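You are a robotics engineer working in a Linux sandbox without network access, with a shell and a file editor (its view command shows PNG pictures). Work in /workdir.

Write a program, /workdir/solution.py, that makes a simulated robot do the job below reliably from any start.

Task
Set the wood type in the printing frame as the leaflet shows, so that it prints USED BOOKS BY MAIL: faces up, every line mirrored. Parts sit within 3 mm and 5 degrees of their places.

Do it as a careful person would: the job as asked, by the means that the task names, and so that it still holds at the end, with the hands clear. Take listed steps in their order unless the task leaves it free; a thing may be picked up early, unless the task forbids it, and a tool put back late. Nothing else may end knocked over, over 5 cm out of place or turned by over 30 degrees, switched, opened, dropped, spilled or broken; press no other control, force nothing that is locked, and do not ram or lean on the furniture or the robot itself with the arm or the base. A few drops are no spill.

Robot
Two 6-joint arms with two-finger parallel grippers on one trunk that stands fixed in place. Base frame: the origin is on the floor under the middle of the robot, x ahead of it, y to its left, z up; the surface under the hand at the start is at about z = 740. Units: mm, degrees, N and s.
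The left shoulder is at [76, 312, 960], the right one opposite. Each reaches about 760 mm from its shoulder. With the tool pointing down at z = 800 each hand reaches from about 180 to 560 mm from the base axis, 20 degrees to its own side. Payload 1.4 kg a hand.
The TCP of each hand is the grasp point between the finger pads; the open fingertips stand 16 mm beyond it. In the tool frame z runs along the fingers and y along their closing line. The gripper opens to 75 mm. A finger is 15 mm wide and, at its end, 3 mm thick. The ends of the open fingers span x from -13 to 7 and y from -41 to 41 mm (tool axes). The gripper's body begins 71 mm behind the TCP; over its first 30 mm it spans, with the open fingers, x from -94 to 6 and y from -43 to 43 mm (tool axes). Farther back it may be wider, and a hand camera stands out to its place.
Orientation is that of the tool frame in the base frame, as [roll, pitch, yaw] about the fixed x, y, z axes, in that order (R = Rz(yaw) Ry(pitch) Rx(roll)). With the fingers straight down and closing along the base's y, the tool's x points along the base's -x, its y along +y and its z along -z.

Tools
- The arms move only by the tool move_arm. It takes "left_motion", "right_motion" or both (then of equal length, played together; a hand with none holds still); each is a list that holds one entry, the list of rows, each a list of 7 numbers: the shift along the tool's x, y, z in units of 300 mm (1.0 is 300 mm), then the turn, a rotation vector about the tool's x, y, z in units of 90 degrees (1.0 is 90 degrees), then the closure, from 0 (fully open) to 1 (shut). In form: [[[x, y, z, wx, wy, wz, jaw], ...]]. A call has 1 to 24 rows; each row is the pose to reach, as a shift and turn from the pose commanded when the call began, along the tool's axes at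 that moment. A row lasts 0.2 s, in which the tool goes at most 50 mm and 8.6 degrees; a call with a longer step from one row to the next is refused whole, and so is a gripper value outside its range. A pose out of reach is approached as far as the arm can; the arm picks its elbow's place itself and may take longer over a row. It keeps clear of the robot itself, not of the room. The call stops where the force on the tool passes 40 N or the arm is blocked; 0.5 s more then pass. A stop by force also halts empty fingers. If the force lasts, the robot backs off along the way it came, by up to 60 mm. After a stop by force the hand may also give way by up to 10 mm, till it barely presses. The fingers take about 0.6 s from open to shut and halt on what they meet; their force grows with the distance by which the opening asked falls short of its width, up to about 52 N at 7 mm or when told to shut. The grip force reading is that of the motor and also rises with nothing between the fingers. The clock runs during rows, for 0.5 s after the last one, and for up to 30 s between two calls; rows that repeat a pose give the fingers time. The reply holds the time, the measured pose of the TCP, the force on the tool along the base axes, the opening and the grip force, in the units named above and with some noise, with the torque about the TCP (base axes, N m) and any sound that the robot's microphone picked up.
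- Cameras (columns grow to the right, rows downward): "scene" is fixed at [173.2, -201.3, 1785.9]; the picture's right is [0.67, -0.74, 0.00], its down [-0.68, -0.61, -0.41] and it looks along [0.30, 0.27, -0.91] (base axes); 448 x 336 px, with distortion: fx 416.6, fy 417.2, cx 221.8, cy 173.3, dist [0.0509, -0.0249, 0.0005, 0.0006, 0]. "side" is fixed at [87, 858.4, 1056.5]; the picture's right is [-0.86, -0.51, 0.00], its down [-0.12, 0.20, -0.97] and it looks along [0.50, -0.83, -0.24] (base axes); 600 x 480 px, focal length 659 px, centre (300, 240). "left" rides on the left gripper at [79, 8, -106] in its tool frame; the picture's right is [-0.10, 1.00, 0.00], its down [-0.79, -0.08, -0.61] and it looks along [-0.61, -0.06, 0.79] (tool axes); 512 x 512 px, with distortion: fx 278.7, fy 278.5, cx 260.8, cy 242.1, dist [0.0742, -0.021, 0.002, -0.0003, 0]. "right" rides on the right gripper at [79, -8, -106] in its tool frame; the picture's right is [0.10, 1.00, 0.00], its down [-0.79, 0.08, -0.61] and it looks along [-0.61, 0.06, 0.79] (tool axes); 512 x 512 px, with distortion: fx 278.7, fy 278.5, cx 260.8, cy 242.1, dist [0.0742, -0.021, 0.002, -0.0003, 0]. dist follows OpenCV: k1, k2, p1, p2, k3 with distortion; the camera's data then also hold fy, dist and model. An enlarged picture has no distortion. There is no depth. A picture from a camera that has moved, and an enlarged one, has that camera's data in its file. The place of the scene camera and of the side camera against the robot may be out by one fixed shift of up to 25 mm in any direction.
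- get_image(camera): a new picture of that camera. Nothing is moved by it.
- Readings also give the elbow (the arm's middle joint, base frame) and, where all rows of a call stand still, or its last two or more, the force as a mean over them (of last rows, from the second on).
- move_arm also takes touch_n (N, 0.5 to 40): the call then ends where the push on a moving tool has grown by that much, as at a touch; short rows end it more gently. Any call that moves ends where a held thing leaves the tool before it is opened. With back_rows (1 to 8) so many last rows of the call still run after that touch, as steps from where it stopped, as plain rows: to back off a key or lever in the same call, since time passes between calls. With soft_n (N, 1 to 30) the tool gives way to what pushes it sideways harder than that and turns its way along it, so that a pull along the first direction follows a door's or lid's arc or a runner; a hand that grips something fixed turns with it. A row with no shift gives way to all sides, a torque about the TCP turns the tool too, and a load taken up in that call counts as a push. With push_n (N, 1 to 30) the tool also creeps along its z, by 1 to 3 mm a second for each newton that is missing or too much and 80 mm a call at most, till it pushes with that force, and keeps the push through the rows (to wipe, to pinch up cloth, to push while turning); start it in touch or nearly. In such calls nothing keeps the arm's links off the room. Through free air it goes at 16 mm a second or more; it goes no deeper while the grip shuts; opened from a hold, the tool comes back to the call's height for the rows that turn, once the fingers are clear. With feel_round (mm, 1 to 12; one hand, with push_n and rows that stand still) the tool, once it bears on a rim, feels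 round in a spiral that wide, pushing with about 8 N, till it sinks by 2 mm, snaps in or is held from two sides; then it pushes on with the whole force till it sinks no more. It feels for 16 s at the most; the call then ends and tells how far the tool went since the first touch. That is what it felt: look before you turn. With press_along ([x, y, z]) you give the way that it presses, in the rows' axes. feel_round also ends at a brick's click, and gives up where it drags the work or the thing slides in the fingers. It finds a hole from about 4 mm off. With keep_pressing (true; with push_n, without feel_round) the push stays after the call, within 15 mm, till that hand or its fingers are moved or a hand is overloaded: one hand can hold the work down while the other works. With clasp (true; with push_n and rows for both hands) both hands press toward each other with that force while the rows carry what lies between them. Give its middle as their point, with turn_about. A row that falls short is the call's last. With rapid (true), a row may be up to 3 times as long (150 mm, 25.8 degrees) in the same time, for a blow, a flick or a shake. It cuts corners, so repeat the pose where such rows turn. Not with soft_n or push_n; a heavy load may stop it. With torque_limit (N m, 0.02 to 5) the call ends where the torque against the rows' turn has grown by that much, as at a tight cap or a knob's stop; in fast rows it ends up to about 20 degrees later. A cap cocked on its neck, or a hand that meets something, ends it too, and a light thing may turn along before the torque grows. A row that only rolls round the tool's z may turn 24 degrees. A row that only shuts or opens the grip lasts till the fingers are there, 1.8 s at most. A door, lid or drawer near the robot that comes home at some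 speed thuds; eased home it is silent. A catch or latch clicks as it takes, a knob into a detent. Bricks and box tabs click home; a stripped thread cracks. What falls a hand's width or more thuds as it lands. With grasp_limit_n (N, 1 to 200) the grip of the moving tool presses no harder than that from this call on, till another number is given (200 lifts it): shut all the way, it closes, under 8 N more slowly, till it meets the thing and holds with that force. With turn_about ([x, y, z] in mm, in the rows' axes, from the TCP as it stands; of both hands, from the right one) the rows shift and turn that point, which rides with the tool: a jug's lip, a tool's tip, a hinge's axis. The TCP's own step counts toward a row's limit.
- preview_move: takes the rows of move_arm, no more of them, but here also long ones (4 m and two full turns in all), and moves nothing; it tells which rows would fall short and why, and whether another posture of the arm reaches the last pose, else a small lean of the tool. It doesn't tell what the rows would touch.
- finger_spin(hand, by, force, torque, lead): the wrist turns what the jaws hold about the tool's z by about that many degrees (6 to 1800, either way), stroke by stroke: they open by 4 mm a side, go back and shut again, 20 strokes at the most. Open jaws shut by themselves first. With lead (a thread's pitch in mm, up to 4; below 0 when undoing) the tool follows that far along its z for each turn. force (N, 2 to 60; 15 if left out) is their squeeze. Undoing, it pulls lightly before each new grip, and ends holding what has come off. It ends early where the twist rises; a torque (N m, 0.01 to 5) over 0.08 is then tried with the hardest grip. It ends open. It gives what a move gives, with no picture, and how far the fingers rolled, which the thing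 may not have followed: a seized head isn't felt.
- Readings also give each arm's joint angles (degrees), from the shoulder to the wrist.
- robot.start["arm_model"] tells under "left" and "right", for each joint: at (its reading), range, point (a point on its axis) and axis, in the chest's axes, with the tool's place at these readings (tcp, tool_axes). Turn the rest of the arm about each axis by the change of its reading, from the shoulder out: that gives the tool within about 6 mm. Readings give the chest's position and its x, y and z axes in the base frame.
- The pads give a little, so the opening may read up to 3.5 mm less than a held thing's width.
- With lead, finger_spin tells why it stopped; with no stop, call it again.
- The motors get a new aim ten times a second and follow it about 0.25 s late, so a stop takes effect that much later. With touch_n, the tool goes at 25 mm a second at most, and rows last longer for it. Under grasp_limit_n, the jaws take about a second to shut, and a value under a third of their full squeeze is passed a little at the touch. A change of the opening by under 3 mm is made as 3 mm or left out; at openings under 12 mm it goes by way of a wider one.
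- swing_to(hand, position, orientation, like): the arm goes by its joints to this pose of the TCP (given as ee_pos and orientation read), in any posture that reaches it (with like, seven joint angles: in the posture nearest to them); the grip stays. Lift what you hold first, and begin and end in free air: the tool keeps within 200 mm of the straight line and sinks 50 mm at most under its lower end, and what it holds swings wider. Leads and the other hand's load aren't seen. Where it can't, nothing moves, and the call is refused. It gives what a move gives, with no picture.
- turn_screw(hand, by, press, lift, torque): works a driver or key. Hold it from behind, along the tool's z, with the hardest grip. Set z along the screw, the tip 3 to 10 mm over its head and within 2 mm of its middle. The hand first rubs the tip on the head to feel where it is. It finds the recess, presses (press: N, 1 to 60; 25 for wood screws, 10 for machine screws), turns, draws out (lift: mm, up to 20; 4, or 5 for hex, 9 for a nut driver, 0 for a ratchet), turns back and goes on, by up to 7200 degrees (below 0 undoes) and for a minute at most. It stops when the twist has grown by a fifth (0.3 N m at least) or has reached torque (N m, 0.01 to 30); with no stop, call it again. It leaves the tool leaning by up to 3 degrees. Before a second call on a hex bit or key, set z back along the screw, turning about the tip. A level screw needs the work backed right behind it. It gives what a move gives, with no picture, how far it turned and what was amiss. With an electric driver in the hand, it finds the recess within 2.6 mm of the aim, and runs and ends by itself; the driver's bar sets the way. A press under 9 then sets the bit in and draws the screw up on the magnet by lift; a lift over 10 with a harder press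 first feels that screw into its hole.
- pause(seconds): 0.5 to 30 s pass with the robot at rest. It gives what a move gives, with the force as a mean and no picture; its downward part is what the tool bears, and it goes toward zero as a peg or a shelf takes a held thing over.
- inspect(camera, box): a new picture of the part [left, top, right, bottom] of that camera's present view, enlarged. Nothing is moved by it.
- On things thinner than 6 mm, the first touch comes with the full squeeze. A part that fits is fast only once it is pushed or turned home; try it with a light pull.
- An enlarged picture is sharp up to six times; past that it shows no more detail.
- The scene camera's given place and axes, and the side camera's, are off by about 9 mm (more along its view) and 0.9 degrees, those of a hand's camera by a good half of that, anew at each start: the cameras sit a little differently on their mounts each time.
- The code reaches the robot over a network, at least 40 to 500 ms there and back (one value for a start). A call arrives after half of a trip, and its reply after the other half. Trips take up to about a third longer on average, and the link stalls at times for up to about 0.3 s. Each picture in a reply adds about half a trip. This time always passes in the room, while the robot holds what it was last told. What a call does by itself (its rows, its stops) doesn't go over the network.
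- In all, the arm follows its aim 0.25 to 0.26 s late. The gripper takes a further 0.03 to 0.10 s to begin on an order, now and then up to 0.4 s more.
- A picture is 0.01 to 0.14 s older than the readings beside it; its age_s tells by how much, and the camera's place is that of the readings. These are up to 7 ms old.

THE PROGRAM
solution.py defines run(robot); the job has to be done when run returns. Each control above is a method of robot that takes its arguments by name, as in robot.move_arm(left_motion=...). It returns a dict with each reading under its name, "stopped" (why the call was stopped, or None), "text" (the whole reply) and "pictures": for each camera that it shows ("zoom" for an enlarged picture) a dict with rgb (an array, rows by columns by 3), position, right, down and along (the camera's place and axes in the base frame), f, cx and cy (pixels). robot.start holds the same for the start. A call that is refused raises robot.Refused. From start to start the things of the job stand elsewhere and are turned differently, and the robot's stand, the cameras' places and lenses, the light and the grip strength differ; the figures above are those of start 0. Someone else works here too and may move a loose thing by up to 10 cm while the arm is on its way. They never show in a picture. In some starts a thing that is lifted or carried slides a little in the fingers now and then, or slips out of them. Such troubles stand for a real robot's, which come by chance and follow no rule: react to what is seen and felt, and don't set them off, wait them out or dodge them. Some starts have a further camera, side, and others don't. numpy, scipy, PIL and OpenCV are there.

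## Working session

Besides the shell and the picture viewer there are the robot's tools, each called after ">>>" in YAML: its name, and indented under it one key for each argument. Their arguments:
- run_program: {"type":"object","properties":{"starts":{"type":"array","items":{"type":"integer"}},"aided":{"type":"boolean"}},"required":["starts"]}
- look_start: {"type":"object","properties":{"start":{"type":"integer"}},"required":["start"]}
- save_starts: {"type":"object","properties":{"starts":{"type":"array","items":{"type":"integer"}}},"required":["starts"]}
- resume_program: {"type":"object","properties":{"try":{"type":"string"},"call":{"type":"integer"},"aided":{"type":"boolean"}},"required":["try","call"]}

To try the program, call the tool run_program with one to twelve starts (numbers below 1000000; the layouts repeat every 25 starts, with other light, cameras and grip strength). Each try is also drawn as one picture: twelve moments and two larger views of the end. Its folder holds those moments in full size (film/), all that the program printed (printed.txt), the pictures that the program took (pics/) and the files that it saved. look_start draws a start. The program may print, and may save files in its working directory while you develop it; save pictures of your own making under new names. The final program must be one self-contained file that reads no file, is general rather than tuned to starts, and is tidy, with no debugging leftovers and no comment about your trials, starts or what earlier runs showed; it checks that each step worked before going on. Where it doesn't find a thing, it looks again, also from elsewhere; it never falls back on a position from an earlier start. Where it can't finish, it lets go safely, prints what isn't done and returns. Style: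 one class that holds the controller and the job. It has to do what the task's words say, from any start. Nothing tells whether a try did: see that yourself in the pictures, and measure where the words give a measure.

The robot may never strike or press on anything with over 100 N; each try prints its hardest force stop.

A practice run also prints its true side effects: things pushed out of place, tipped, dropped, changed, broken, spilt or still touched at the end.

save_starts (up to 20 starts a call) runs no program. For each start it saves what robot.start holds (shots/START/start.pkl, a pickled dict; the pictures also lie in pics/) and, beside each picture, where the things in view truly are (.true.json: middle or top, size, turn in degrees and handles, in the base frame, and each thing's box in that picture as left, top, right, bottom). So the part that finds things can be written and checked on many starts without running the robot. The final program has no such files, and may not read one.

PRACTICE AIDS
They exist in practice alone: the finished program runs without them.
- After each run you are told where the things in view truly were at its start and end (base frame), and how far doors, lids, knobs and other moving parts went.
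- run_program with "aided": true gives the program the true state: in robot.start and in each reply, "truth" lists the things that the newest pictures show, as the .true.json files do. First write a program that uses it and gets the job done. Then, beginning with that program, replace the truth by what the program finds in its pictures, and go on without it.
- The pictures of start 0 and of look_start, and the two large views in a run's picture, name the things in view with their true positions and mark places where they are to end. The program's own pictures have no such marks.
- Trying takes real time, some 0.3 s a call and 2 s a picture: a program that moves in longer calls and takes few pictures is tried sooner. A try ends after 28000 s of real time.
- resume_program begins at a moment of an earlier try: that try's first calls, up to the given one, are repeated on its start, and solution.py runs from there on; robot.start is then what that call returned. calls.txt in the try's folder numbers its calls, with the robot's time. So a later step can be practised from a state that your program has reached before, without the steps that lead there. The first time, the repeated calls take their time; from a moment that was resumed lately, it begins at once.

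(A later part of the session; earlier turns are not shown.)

```bash
cd /workdir && cat src/d_blocks.py | sed -n 1,330p
```

```text
    # ------------------------------------------------------------ finding the blocks

    def obstacles(self, but=None):
        return [self.frame, *without(self.loose, but)]

    def known_blocks(self):
        return self.loose + [NS(shape=slot.shape, T=self.frame.T @ slot.seat) for slot in self.slots if slot.seat is not None]

    def missing(self):
        """The shapes of the blocks that are neither set nor known to lie anywhere."""
        wanted = [slot.shape for slot in self.slots if slot.seat is None]
        for block in self.loose:
            wanted = without(wanted, block.shape)
        return wanted

    def on_frame(self, point, margin):
        return (np.abs(apply(inv(self.frame.T), point)[:2]) < np.array([97, 91]) + margin).all()

    def unknown_wood(self, view, centre, half):
        for known in self.known_blocks():
            blank_block(view, known)
        return sorted((point for point in wood_patches(view, centre, half)
                       if point[0] > BEAM_FRONT - 30 and not self.on_frame(point, 0)
                       and min(norm((point - arm.chain.points[0])[:2]) for arm in self.arms.values()) < 680),
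                      key=lambda point: point[0] + abs(point[1]) / 3)

    def admit(self, block):
        """Add a block to the loose ones, unless one is known at its place. One that lies in its slot is to be pressed."""
        if not block.shape.glyph and block.T[2, 2] < 0:
            block.T = block.T @ pose(about("x", 180), [0, 0, BODY_H])
        if block.shape.letter in SYMMETRIC and block.T[:3, 1] @ self.frame.T[:3, 1] < 0:
            block.T = block.T @ pose(about("z", 180))
        if any(norm(middle(block) - middle(known)) < 12 for known in self.known_blocks()):
            return
        for slot in self.due():
            miss = offset(self.frame.T @ shift(slot.x + 2, slot.y, FLOOR), block.T)
            if slot.shape is block.shape and slot.presses < 2 and (np.abs(miss) < [8, 5, 8, 10, 10, 5]).all():
                return self.note_seat(slot, np.array([miss[0] + 2, 0, 4, 0, 0, 0]))
        self.loose.append(block)

    def identify(self, view, point, least, blank):
        """Note the block that stands face up at point, if it is one of those missing and fits at least that well."""
        options = [(shape, about("z", yaw)) for shape in distinct(self.missing()) for yaw in range(0, 360, 9)
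                   if shape.glyph or blank]
        found = options and recognise(view, point + [0, 0, 2], 20, options, self.obstacles())
        if found and found.score > least and in_full_view(view, found):
            self.admit(found)

    def scan(self, name, centre, half, least, blank):
        """Identify the blocks that a camera shows within half of centre. Gives the places of the wood that is left.

        Any block that has tipped over looks much like the blank, which is therefore only sought if blank is true.
        """
        patches = self.unknown_wood(self.look(name, centre, half), centre, half) if self.missing() else []
        while patches and self.missing():
            group = [point for point in patches if norm(point - patches[0]) < 118]
            aim = (np.min(group, 0) + np.max(group, 0)) / 2
            view = self.look(name, aim + [0, 0, BODY_H], 95)
            tried = []
            for _ in range(14):
                fresh = [point for point in self.unknown_wood(view, aim, 95) if norm(point - aim) < 80
                         and all(norm(point - other) > 8 for other in tried)]
                if not fresh:
                    break
                tried.append(fresh[0])
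                self.identify(view, fresh[0], least, blank)
            patches = [point for point in patches[1:] if norm(point - aim) > 65]
        return self.unknown_wood(self.look(name, centre, half), centre, half) if self.missing() else []

    def side_views(self, arm, centre):
        """Up to four poses from which the hand's camera sees centre from different sides."""
        options = [(T, (apply(T, arm.eye[:3, 3]) - centre) / 230) for T in self.viewpoints(arm, centre, (230,), (30, 12))]
        options = [(T, way) for T, way in options if way[2] > .72]
        chosen = set(most_unlike(np.array([way for _, way in options]), 4)) if options else ()
        return sorted((options[k][0] for k in chosen), key=lambda T: inverse(arm.chain, T)[5])

    def examine(self, point):
        """Look at a place from several sides, and note the missing block that lies there, however it leans."""
        centre = np.r_[point[:2], self.table + 26]
        arm = self.arms["left" if centre[1] > 0 else "right"]
        postures = self.side_views(arm, centre)
        if len(postures) < 2 or abs(centre[1]) > CLUTTER_Y:
            return
        self.grip(arm, 75)
        views = []
        for T in postures:
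            self.travel(arm, T, 100)
            view = self.look(arm.name, centre, 75)
            for block in self.loose:
                blank_block(view, block)
            view.bodies = [fit(view, self.frame.shape, self.frame.T, [4, 4, 3, .5, .5, 1], 6)]
            views.append(view)
        found = recognise_leaning(views, centre, 25, distinct(self.missing()))
        if found:
            self.admit(found)

    def rummage(self, points, examined):
        """Examine places that are not accounted for, as long as a block is missing."""
        for point in points:
            if self.missing() and all(norm((point - other)[:2]) > 22 for other in examined + list(map(middle, self.loose))):
                examined.append(point)
                self.examine(point)

    def still_there(self, block):
        found = fit(self.look("scene", middle(block), 60), block.shape, block.T, [5, 5, 3, 1, 1, 5], 4, self.obstacles(block))
        return found.score > .65 and norm(middle(found) - middle(block)) < 10

    def survey(self):
        """Find all loose blocks: where they lay, from above, on the frame, with the hands, then less strictly."""
        table_middle, untouched, examined = np.array([430, 0, self.table]), not self.homes, []
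        self.park()
        self.find_spots(self.look("scene", table_middle, 420))
        self.loose = [block for block in self.loose if self.still_there(block)]
        left_over = self.scan("scene", table_middle, 600, .78, untouched)
        if self.missing() and not untouched:
            view = self.look("scene", self.frame.T[:3, 3], 160)
            for block in self.loose:
                blank_block(view, block)
            odd = odd_points(view, fit(view, self.frame.shape, self.frame.T, [4, 4, 3, 1, 1, 1], 5))
            self.rummage(left_over + odd, examined)
        for arm, (x, y) in product(self.arms.values(), ((330, 60), (560, 80), (590, 290), (560, 450), (330, 300))):
            centre = np.array([x, y * arm.side, self.table])
            if self.missing() and self.face(arm, centre, (330, 270)):
                left_over += self.scan(arm.name, centre, 190, .72, untouched)
        self.rummage(left_over, examined)
        self.park()
        self.scan("scene", table_middle, 600, .6, True)
        self.homes = self.homes or [middle(block) for block in self.loose]

    def find_spots(self, view):
        """List places to put a block down, with how uneven the table looks there."""
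        self.spots = []
        for x, y in product(range(230, 520, 47), range(-282, 283, 47)):
            place = np.array([x, y, self.table])
            image, valid = rectify(view, place, 38, 3)
            colours = chroma(cv2.blur(image, (3, 3))).reshape(-1, 2)
            self.spots.append(NS(place=place, doubt=12 * colours.std(0).sum() + 3 * (not valid.all())))

    def sight(self, arm, block):
        """Measure anew where a loose block lies. False if it is turned otherwise than was thought."""
        foot = np.r_[middle(block)[:2], apply(block.T, block.shape.corners)[:, 2].min()]
        view, others = self.look(arm.name, middle(block), 60), self.obstacles(block)
        best = fit(view, block.shape, block.T, [4, 4, 3, 3, 3, 3], 4, others)
        for end in (0,) if block.shape.letter in SYMMETRIC or tilt_of(block.T) > 60 else (0, 180):
            options = [(block.shape, about("z", turn) @ block.T[:3, :3] @ about("z", end)) for turn in (-8, 0, 8)]
            found = recognise(view, foot, 18, options, others)
            if found and found.score > best.score + (.04 if end else -.04):
                best = found
        if best.score < .6:
            self.loose = without(self.loose, block)
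            raise RuntimeError(f"the {block.shape.name} block is no longer where it lay")
        turned, block.T = norm(offset(block.T, best.T)[3:]), best.T
        if tilt_of(block.T) < 4:
            block.T = pose(about("z", yaw_of(block.T)), block.T[:3, 3])
        return turned < 15

    # ------------------------------------------------------------ planning

    def grip_key(self, shape, arm, hold):
        return shape.name, arm.name, *np.round(hold[1, :3])

    def grips(self, block, deepest):
        """The ways in which a hand can take a block, with its fingertips at most deepest under its top."""
        size = np.array([block.shape.width, block.shape.depth, BODY_H])
        others, ways = self.obstacles(block), []
        for axis, sign, tilt in product(range(3), (1, -1), (0, 10, -10, 20, -20, 28, -28, 36)):
            y = sign * block.T[:3, axis]
            if abs(y[2]) > .6:
                continue
            x = np.cross(y, [0, 0, 1]) / norm(y[:2])
            width = TYPE_H if axis == 2 and block.shape.glyph else size[axis]
            base = pose(np.c_[x, y, np.cross(x, y)], apply(block.T, [0, 0, (width if axis == 2 else BODY_H) / 2]))
            up = base[:3, 2] @ block.T[:3, :3]
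            top = (size / 2 / np.maximum(np.abs(up), 1e-6)).min()
            peak = apply(inv(base) @ block.T, np.sign(up) * size / 2 + [0, 0, BODY_H / 2]) * (np.abs(up).max() < .97)
            spots = [(0, top)] + [(peak[0] / 2, (top + peak[2]) / 2)] * bool(peak.any())
            for (along, height), bite, slack in product(spots, (min(deepest, 2 * top - 5), 9, 6.5), (8, 5, 3)):
                T = base @ pinch_pose(downward(0, tilt), [along, 0], height - bite)
                if not self.clash(T, width + 2 * slack, others):
                    hold = inv(T) @ block.T
                    for arm in self.arms.values():
                        cost = abs(tilt) / 8 + (8 - slack) / 3 + (bite < 9) + 2 * bool(along) + 5 * abs(y[2])
                        cost += 2 * self.strain(arm, T, shift(0, 0, HOVER) @ T) + self.bad_grips[self.grip_key(block.shape, arm, hold)]
                        ways.append(NS(arm=arm, hold=hold, width=width, slack=slack, cost=cost,
                                       direct=axis == 1 and abs(tilt) <= 20 and tilt_of(block.T) < 14))
                    break
        return sorted((way for way in ways if way.cost < np.inf), key=lambda way: way.cost)

    def hooked(self, slot, side, x, inside, z, tilt):
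        """A block's pose in the frame: tilted toward one long wall of its row, its low edge inside of it and at z."""
        edge = slot.y + side * ((slot.shape.depth + PLAY) / 2 - inside)
        return shift(x, edge, z) @ pose(about("x", -side * tilt)) @ shift(0, -side * slot.shape.depth / 2, 0)

    def slot_strain(self, arm, hold, slot, side):
        seats = (self.hooked(slot, side, slot.x, 0, z, tilt) for z, tilt in ((FLOOR, 0), (RIM, HOOK_TILT), (TRANSIT, HOOK_TILT)))
        return self.strain(arm, *(self.frame.T @ T @ inv(hold) for T in seats))

    def slot_cost(self, arm, hold, slot):
        return 3 * min(self.slot_strain(arm, hold, slot, side) for side in (-1, 1))

    def slot_grips(self, slot):
        """The best grips with which a hand can set a block into slot."""
        ways = []
        for arm, yaw, tilt in product(self.arms.values(), (0, 180), (0, 10, -10, 20, -20)):
            hold = inv(pinch_pose(downward(yaw, tilt), [0, 0], BODY_H - BITE))
            cost = abs(tilt) / 8 + self.slot_cost(arm, hold, slot) + self.bad_grips[self.grip_key(slot.shape, arm, hold)]
            ways.append(NS(arm=arm, hold=hold, cost=cost))
        return sorted((way for way in ways if way.cost < np.inf), key=lambda way: way.cost)[:6]

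    def resting_poses(self, block, hold):
        """Poses of a held block on the free spots of the table, as upright as the hand's tilt allows."""
        tilt = min(range(-28, 37), key=lambda tilt: tilt_of(pose(downward(0, tilt)) @ hold) + abs(tilt) / 50)
        askew = tilt_of(pose(downward(0, tilt)) @ hold)
        points = np.vstack([apply(hold, block.shape.corners), finger_points(0, 1)])
        others = [middle(b) for b in self.loose if b is not block]
        for spot in self.spots:
            if not self.on_frame(spot.place, 52) and all(norm(spot.place - other) > 75 for other in others):
                cost = spot.doubt + askew / 3 + 6 * any(norm(spot.place - home) < 105 for home in self.homes)
                cost += 2 * sum(norm(spot.place - bad) < 60 for bad in self.bad_spots)
                for yaw in range(0, 360, 30):
                    R = downward(yaw, tilt)
                    place = spot.place - np.r_[(R @ hold[:3, 3])[:2], (points @ R.T)[:, 2].min()]
                    yield NS(T=pose(R, place) @ hold, cost=cost)

    def best_rest(self, block, way, slot):
        """Where to put a block down that is held this way, so that it can best be taken up for slot."""
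        onward = self.slot_grips(slot) if slot else []
        best = NS(T=None, cost=np.inf)
        rests = list(self.resting_poses(block, way.hold))
        for rest in rests:
            rest.cost += (norm(rest.T[:2, 3] - block.T[:2, 3]) + norm(rest.T[:2, 3] - self.frame.T[:2, 3])) / 400
        for rest in sorted(rests, key=lambda rest: rest.cost):
            if rest.cost > best.cost:
                break
            hand = rest.T @ inv(way.hold)
            rest.cost += 2 * self.strain(way.arm, hand, shift(0, 0, HOVER) @ hand)
            if rest.cost < best.cost and onward and tilt_of(rest.T) < 30:
                hands = [self.on_table(rest.T) @ inv(then.hold) for then in onward]
                rest.cost += min(12, *(then.cost + 2 * self.strain(then.arm, T, shift(0, 0, HOVER) @ T) + .3 * (then.arm is not way.arm)
                                       for then, T in zip(onward, hands)))
            best = min(best, rest, key=lambda option: option.cost)
        return best

    def plan(self, block, slot):
        """The grip for a block's next move, and where it is put down if it cannot go straight into slot."""
        best = NS(cost=np.inf, way=None, rest=None)
        for way in self.grips(block, BITE) if slot else ():
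            cost = way.cost + self.slot_cost(way.arm, way.hold, slot) if way.direct else np.inf
            if cost < best.cost:
                best = NS(cost=cost, way=way, rest=None)
        for way in self.grips(block, BITE + 4) if best.cost > 3 else ():
            if way.cost + 3 < best.cost:
                rest = self.best_rest(block, way, slot)
                if way.cost + 3 + rest.cost < best.cost:
                    best = NS(cost=way.cost + 3 + rest.cost, way=way, rest=rest.T)
        return best

    # ------------------------------------------------------------ handling the blocks

    def lower(self, arm, goal):
        """Sink to goal, unless something is in the way."""
        self.drive(arm, [goal @ shift(0, 0, -14), goal], 12, free=False)
        if self.hand(arm)[2, 3] - goal[2, 3] > 5:
            raise RuntimeError(f"something is under the {arm.name} hand")

    def rise(self, arm):
        self.drive(arm, [self.lifted(arm, shift(0, 0, 3) @ self.hand(arm))], 14)

    def holding(self, arm):
        return arm.block is not None and abs(arm.opening + 1 - arm.width) < 3.5

    def release(self, arm, slack):
        self.grip(arm, arm.width + 2 * slack)
        arm.block = None
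        self.rise(arm)

    def measure_hold(self, arm, view, others):
        """Measure how the block sits between the fingers; it may have slid or swung. False if it does not show."""
        if not self.holding(arm):
            raise RuntimeError(f"the {arm.block.shape.name} block has slipped from the fingers")
        across = np.abs(arm.hold[1, :3]) > .7
        sigma = np.r_[np.where(across, 1.5, 4), np.where(across, 6, 1.5)]
        hand = self.hand(arm)
        guesses = [(hand @ arm.hold, 1)]
        for slide, swing in product((0, 4, -4, 8, 12), (0, 12, -12)):
            swung = shift(0, 0, 12) @ pose(about("y", swing)) @ shift(0, 0, -12)
            guesses.append((shift(0, 0, -slide) @ hand @ swung @ arm.hold, 3.5))
        best = best_fit(view, arm.block.shape, guesses, sigma, others, held=True)
        if best.score > .55:
            arm.hold, arm.block.T = inv(hand) @ best.T, best.T
        return best.score > .55

    def pick(self, block, way):
        """Take a block up. False if the close look calls for another plan."""
        arm = way.arm
        self.grip(arm, way.width + 2 * way.slack)
        self.travel(arm, shift(0, 0, HOVER) @ block.T @ inv(way.hold), 3)
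        for _ in range(5):
            if not self.sight(arm, block):
                return False
            goal = block.T @ inv(way.hold)
            if not self.reaches(arm, goal) and self.grips(block, BITE):
                return False
            miss = offset(shift(0, 0, HOVER) @ goal, self.hand(arm))
            if norm(miss[:2]) < 1 + way.slack / 5 and abs(miss[2]) < 6 and norm(miss[3:]) < 2.5:
                break
            self.move(arm, [shift(0, 0, HOVER) @ goal], 1.2)
        if self.clash(goal, way.width + 2 * way.slack, self.obstacles(block)) > 4:
            return False
        self.lower(arm, goal)
        self.move(arm, [goal], 1.5, 12)
        self.grip(arm, 0, GRIP_N)
        arm.block, arm.width, arm.hold = block, way.width, way.hold
        self.loose = without(self.loose, block)
        if not self.holding(arm):
            raise RuntimeError(f"the fingers missed the {block.shape.name} block")
        self.rise(arm)
        return True

    def put_down(self, arm, target):
        """Put the held block on the table at target."""
        block, planned = arm.block, arm.hold
        self.travel(arm, shift(0, 0, HOVER) @ target @ inv(planned), 3)
        self.measure_hold(arm, self.look(arm.name, apply(self.hand(arm), [0, 0, 15]), 50), [])
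        goal = target @ inv(arm.hold)
        if tilt_of(target) > 4 or not self.reaches(arm, goal):
            goal = target @ inv(planned)
        lowest = apply(goal, np.vstack([apply(arm.hold, block.shape.corners), finger_points(arm.width, 1)]))[:, 2].min()
        goal = shift(0, 0, self.table - lowest) @ goal
```

```bash
cd /workdir && cat -n src/d_blocks.py | sed -n 330,630p
```

```text
   330	        goal = shift(0, 0, self.table - lowest) @ goal
   331	        for height in (5, 1.5, -1.5):
   332	            self.drive(arm, [shift(0, 0, height) @ goal], 12, free=False)
   333	            if arm.force[2] > 3.5:
   334	                break
   335	        if self.hand(arm)[2, 3] - goal[2, 3] > 11:
   336	            self.bad_spots.append(target[:3, 3])
   337	            raise RuntimeError(f"something is under the {block.shape.name} block")
   338	        block.T = self.hand(arm) @ arm.hold
   339	        self.release(arm, 8)
   340	        if tilt_of(block.T) < 15:
   341	            block.T = self.on_table(block.T)
   342	            self.loose.append(block)
   343	        else:
   344	            self.examine(middle(block))
   345	
   346	    # ------------------------------------------------------------ setting the type
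   347	
   348	    def see_row(self, arm, spot, radius=90):
   349	        """A close picture of a slot or another spot on the frame, and the frame as it shows there."""
   350	        view = self.look(arm.name, apply(self.frame.T, [spot.x, spot.y, RIM]), radius)
   351	        held = [NS(shape=arm.block.shape, T=self.hand(arm) @ arm.hold)] if arm.block else []
   352	        starts = [(0, 0, 5), (0, 0, 2), (4, 0, 4), (-4, 0, 4), (0, 4, 4), (0, -4, 4)]
   353	        guesses = [(self.frame.T @ self.frame.drift, 1.5)] + [(self.frame.T @ shift(x, y, 0), reach) for x, y, reach in starts]
   354	        found = best_fit(view, self.frame.shape, guesses, [4, 4, 3, .5, .5, 1], held)
   355	        if found.score < .42 or norm(found.T[:3, 3] - self.frame.T[:3, 3]) > 9:
   356	            raise RuntimeError("the frame is no longer where it stood")
   357	        self.frame.drift = shift(*offset(self.frame.T, found.T)[:3])
   358	        return view, found.T
   359	
   360	    def see_held(self, arm, slot):
   361	        """The frame's pose, the held block's pose in it, and whether the block shows there."""
   362	        view, frame = self.see_row(arm, slot)
   363	        shown = self.measure_hold(arm, view, [NS(shape=self.frame.shape, T=frame)])
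   364	        return frame, inv(frame) @ self.hand(arm) @ arm.hold, shown
   365	
   366	    def align(self, arm, slot, seat, tolerance):
   367	        """Look and correct till the held block is at seat in the frame. Gives the frame's pose."""
   368	        for _ in range(6):
   369	            frame, block, shown = self.see_held(arm, slot)
   370	            if not shown:
   371	                raise RuntimeError(f"the {slot.shape.name} block is not seen between the fingers")
   372	            if (np.abs(offset(seat, block)) < tolerance).all():
   373	                return frame
   374	            goal = frame @ seat @ inv(arm.hold)
   375	            if not self.reaches(arm, goal):
   376	                break
   377	            self.move(arm, [goal], .9, 10)
   378	        raise RuntimeError(f"the {slot.shape.name} block cannot be brought over its slot")
   379	
   380	    def room(self, slot):
   381	        """From where to where along the row there is room for a slot's block."""
   382	        before = [s.seat[0, 3] + s.shape.width / 2 for s in slot.row[:slot.index] if s.seat is not None]
   383	        after = [s.seat[0, 3] - s.shape.width / 2 for s in slot.row[slot.index + 1:] if s.seat is not None]
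   384	        return max([-HALF_ROW, *before]), min([HALF_ROW, *after])
   385	
   386	    def insert(self, arm, slot):
   387	        """Hook the block's low edge behind a long wall, swing it level, sink it and slide it up to its neighbour."""
   388	        start, end = self.room(slot)
   389	        clear, pushed = start + 3.5 + slot.shape.width / 2, slot.x - 4.5
   390	        x = pushed if end - clear - slot.shape.width / 2 < 3 else clear
   391	        if x == pushed and slot.index == 0:
   392	            x = clear = (start + end) / 2
   393	        sides = sorted((-1, 1), key=lambda side: self.slot_strain(arm, arm.hold, slot, side))
   394	        sides = [side for side in sides if self.slot_strain(arm, arm.hold, slot, side) < np.inf]
   395	        for side in (sides * 4)[:4]:
   396	            high, low = (self.hooked(slot, side, clear, 3, z, HOOK_TILT) for z in (TRANSIT - 2, RIM + 3))
   397	            self.travel(arm, self.frame.T @ high @ inv(arm.hold), 2)
   398	            frame = self.align(arm, slot, high, [2.5, 4, 4, 3, 3, 3])
   399	            self.move(arm, [frame @ low @ inv(arm.hold)], .9, 10)
   400	            frame = self.align(arm, slot, low, [1.5, 1.2, 1.2, 1.5, 1.2, .7])
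   401	            bite = apply(inv(arm.hold), finger_points(arm.width, 1))[:, 2].min()
   402	            depth = max(FLOOR + .5, RIM - bite)
   403	            if depth > RIM - 6:
   404	                raise RuntimeError(f"the {slot.shape.name} block sits too deep between the fingers")
   405	            steps = [(3, RIM + 3, HOOK_TILT), (3, RIM - 2.5, HOOK_TILT), (-4, RIM - 2.5, HOOK_TILT), (-4, RIM - 4, 0), (-3, depth, 0)]
   406	            path = [frame @ self.hooked(slot, side, x, *step) @ inv(arm.hold) for step in steps for _ in range(2)]
   407	            slot.tried, slot.presses = True, 0
   408	            self.drive(arm, path, 5, free=False)
   409	            frame, block, _ = self.see_held(arm, slot)
   410	            if apply(block, slot.shape.corners[::2])[:, 2].max() < RIM - 3:
   411	                self.drive(arm, [frame @ shift(pushed, slot.y, depth) @ inv(arm.hold)] * 2, 4, free=False)
   412	                self.release(arm, 4.5)
   413	                return self.confirm_seat(arm, slot)
   414	            self.rise(arm)
   415	        raise RuntimeError(f"the {slot.shape.name} block does not go into its slot")
   416	
   417	    def press(self, slot):
   418	        """Press a block that stands proud home with the fingertips."""
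   419	        ways = self.slot_grips(slot)
   420	        if not ways:
   421	            raise RuntimeError(f"the {slot.shape.name} block is out of reach")
   422	        arm, touch = ways[0].arm, slot.seat @ shift(0, 0, BITE + TYPE_H - BODY_H) @ inv(ways[0].hold)
   423	        slot.presses += 1
   424	        self.grip(arm, slot.shape.depth - 14)
   425	        self.travel(arm, shift(0, 0, 24) @ self.frame.T @ touch, 3)
   426	        touch = self.see_row(arm, slot)[1] @ touch
   427	        self.move(arm, [shift(0, 0, 12) @ touch], 1.5, 12)
   428	        for depth in range(4, 29, 6):
   429	            self.drive(arm, [shift(0, 0, -depth) @ touch], 8, free=False)
   430	            if arm.force[2] > PRESS_N:
   431	                break
   432	        self.drive(arm, [shift(0, 0, 3) @ touch], 10, free=False)
   433	        self.grip(arm, slot.shape.depth + 9)
   434	        self.rise(arm)
   435	        self.confirm_seat(arm, slot)
   436	
   437	    def seat_miss(self, view, frame, slot, least=.6):
   438	        """How far (mm, degrees) a slot's block is off its place, or None if it is not seen in its slot.
   439	
   440	        From one side a raised block looks much like a shifted one, so a raised one has to fit clearly better.
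   441	        """
   442	        others = [NS(shape=forme_shape(self.bare_frame, without(self.slots, slot)), T=frame)]
   443	        place = frame @ shift(slot.x, slot.y, FLOOR)
   444	        spare = self.room(slot)[1] - slot.x - slot.shape.width / 2
   445	        starts = [place @ shift(gap, 0, 0) for gap in (1, 3.5, -1.5, 6, 8.5) if gap < spare + 3]
   446	        found = best_fit(view, slot.shape, [(T, 2.5) for T in starts], [3, .6, .4, .7, .7, 2], others)
   447	        if found.score < .9:
   448	            starts = [nudge(T, [0, 0, rise, tilt, 0, 0]) for T in starts[:2] for rise, tilt in ((3, 0), (6, 0), (4, 4), (4, -4))]
   449	            raised = best_fit(view, slot.shape, [(T, 2.5) for T in starts], [3, .6, 2, 2, 2, 2], others)
   450	            found = raised if raised.score > found.score + .1 else found
   451	        miss = offset(place, found.T)
   452	        inside = (np.abs(miss - [3, 0, 3, 0, 0, 0]) < [6.5, 2, 5.2, 10, 10, 3]).all()
   453	        return miss if inside and found.score > least and found.score + face_match(view, found, others) > 1.28 else None
   454	
   455	    def note_seat(self, slot, miss):
   456	        """Note that a slot is empty (None), or by how much its block is off its place."""
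   457	        slot.seat, slot.proud = None, False
   458	        if miss is not None:
   459	            gap = max(0, miss[0])
   460	            slot.seat = shift(slot.x + gap, slot.y, FLOOR)
   461	            slot.proud = rise_of(slot.shape, miss) > PROUD[min(slot.presses, 2)]
   462	            for other in slot.row:
   463	                if all(each.seat is not None for each in slot.row):
   464	                    other.seat[0, 3] = other.x + ROW_PLAY / 2
   465	                elif other.seat is not None and other.index < slot.index:
   466	                    other.seat[0, 3] = min(other.seat[0, 3], other.x + gap)
   467	        self.frame.shape = forme_shape(self.bare_frame, self.slots)
   468	
   469	    def confirm_seat(self, arm, slot):
   470	        self.note_seat(slot, self.seat_miss(*self.see_row(arm, slot), slot))
   471	        if slot.seat is None:
   472	            raise RuntimeError(f"the {slot.shape.name} block is not seen to sit in its slot")
   473	
   474	    def look_into(self, slot):
   475	        """Check a slot with the hands' cameras, from a second side if its block does not show flat on the floor."""
   476	        place, miss = apply(self.frame.T, [slot.x, slot.y, RIM]), None
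   477	        for arm in self.nearest_arms(place):
   478	            if rise_of(slot.shape, miss) > PROUD[0] and self.face(arm, place, (220, 260)):
   479	                miss = min(miss, self.seat_miss(*self.see_row(arm, slot), slot), key=lambda seen: rise_of(slot.shape, seen))
   480	        self.note_seat(slot, miss)
   481	
   482	    def proofread(self):
   483	        """Check all slots from above, and from close by those that do not look as expected."""
   484	        self.park()
   485	        view = self.look("scene", self.frame.T[:3, 3], 145)
   486	        found = self.spot_frame(view, self.frame.T[:3, 3], 15, [yaw_of(self.frame.T)])
   487	        for slot in self.slots:
   488	            miss = self.seat_miss(view, found.T, slot, .8) if found else None
   489	            if slot.seat is None:
   490	                expected = miss is None and not slot.tried
   491	            else:
   492	                expected = miss is not None and abs(slot.x + miss[0] - slot.seat[0, 3]) < 2
   493	            if not expected:
   494	                self.look_into(slot)
   495	        self.shaken = False
   496	
   497	    def unseat(self, slot):
   498	        """Count a slot's block among the loose ones again, so that it is taken out."""
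   499	        self.loose.append(NS(shape=slot.shape, T=self.frame.T @ slot.seat))
   500	        self.note_seat(slot, None)
   501	
   502	    # ------------------------------------------------------------ the job
   503	
   504	    def due(self):
   505	        return [slot for slot in self.slots if slot.seat is None or slot.proud]
   506	
   507	    def strays(self):
   508	        """The loose blocks that lie on the frame or right beside it, the highest first."""
   509	        return sorted((block for block in self.loose if self.on_frame(middle(block), 25)), key=lambda block: -middle(block)[2])
   510	
   511	    def advance(self, slot):
   512	        """Make the next move toward filling slot: clear the way, regrip its block, set it or press it home."""
   513	        if slot.proud and slot.presses < 2:
   514	            return self.press(slot)
   515	        if self.room(slot)[1] - slot.x < slot.shape.width / 2 + 1 or slot.proud:
   516	            self.unseat(next(s for s in slot.row[slot.index:] if s.seat is not None))
   517	        strays = self.strays()
   518	        blocks = strays[:1] or [block for block in self.loose if block.shape is slot.shape]
   519	        if not blocks:
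   520	            raise RuntimeError(f"the {slot.shape.name} block is not to be seen")
   521	        moves = [(block, self.plan(block, slot if block.shape is slot.shape and len(strays) < 2 else None)) for block in blocks]
   522	        block, move = min(moves, key=lambda option: option[1].cost)
   523	        for neighbour in without(self.loose, block):
   524	            if move.way is None and norm(middle(neighbour) - middle(block)) < 70:
   525	                move = self.plan(neighbour, None)
   526	                block = neighbour if move.way else block
   527	        if move.way is None:
   528	            self.loose = without(self.loose, block)
   529	            raise RuntimeError(f"the {block.shape.name} block cannot be gripped")
   530	        key = self.grip_key(block.shape, move.way.arm, move.way.hold)
   531	        self.bad_grips[key] += 1
   532	        if self.pick(block, move.way):
   533	            if move.rest is None:
   534	                self.insert(move.way.arm, slot)
   535	            else:
   536	                self.put_down(move.way.arm, move.rest)
   537	            self.bad_grips[key] -= 1
   538	
   539	    def free_hands(self):
   540	        """Lift the hands off the work and put down what they hold."""
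   541	        for arm in self.arms.values():
   542	            if self.holding(arm):
   543	                self.rise(arm)
   544	                arm.block.T = self.hand(arm) @ arm.hold
   545	                rest = self.best_rest(arm.block, NS(arm=arm, hold=arm.hold), None)
   546	                if rest.T is None:
   547	                    raise RuntimeError(f"there is no place to put the {arm.block.shape.name} block down")
   548	                self.put_down(arm, rest.T)
   549	            elif not arm.parked:
   550	                arm.block = None
   551	                self.grip(arm, max(arm.opening + 6, 24))
   552	                self.rise(arm)
   553	
   554	    def take_stock(self):
   555	        """Get ready, at the start or after a mishap: free the hands, then see how everything stands."""
   556	        self.free_hands()
   557	        for arm in self.arms.values():
   558	            if len(arm.tips) < 2:
   559	                self.see_fingertips(arm)
   560	        self.find_frame()
   561	        if not self.frame_places:
   562	            self.study_frame(6)
   563	        if len(self.frame_places) < 2:
   564	            self.fetch_frame()
   565	            self.study_frame(4)
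   566	        elif not all(self.slot_grips(slot) for slot in self.due()):
   567	            self.fetch_frame()
   568	        for slot in self.due()[:1]:
   569	            if slot.tried:
   570	                self.look_into(slot)
   571	        self.survey()
   572	        if self.missing():
   573	            self.loose = []
   574	            self.proofread()
   575	            self.survey()
   576	
   577	    def set_type(self):
   578	        """Fill the slots in their order, put the frame back and check every block from close by."""
   579	        for _ in range(120):
   580	            if self.shaken and not self.strays():
   581	                self.proofread()
   582	            elif self.due():
   583	                self.advance(self.due()[0])
   584	                self.shaken |= not self.due()
   585	            elif self.returns and norm(self.way_home()) > 20:
   586	                self.unchecked = list(self.slots)
   587	                self.draw_frame(self.way_home())
   588	                self.returns -= 1
   589	            elif self.unchecked:
   590	                self.look_into(self.unchecked[0])
   591	                del self.unchecked[0]
   592	            else:
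   593	                return self.park()
   594	        raise RuntimeError("the work is not getting on")
   595	
   596	    def work(self):
   597	        """Do the job. After a mishap, take stock and go on, unless there are too many without a block being set."""
   598	        mishaps = Counter()
   599	        while mishaps[len(self.due())] < PATIENCE and sum(mishaps.values()) < MISHAPS:
   600	            try:
   601	                self.take_stock()
   602	                self.set_type()
   603	                print(f"The type is set, and the frame stands {norm(self.way_home()):.0f} mm from where it stood.")
   604	                return
   605	            except (RuntimeError, self.robot.Refused) as mishap:
   606	                print(f"Taking stock again: {mishap}.")
   607	                mishaps[len(self.due())] += 1
   608	                self.shaken = True
   609	        self.give_up()
   610	
   611	    def give_up(self):
   612	        try:
   613	            self.free_hands()
   614	            self.park()
   615	        except (RuntimeError, self.robot.Refused) as mishap:
   616	            print(f"The hands are not clear: {mishap}.")
   617	        if self.due():
   618	            print("Not set:", ", ".join(slot.shape.name for slot in self.due()))
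   619	        else:
   620	            print("The type is set, but has not all been checked.")
   621	        if norm(self.way_home()) > 20:
   622	            print("The frame is not back in its place.")
   623	
   624	
   625	def run(robot):
   626	    Typesetter(robot).work()
```

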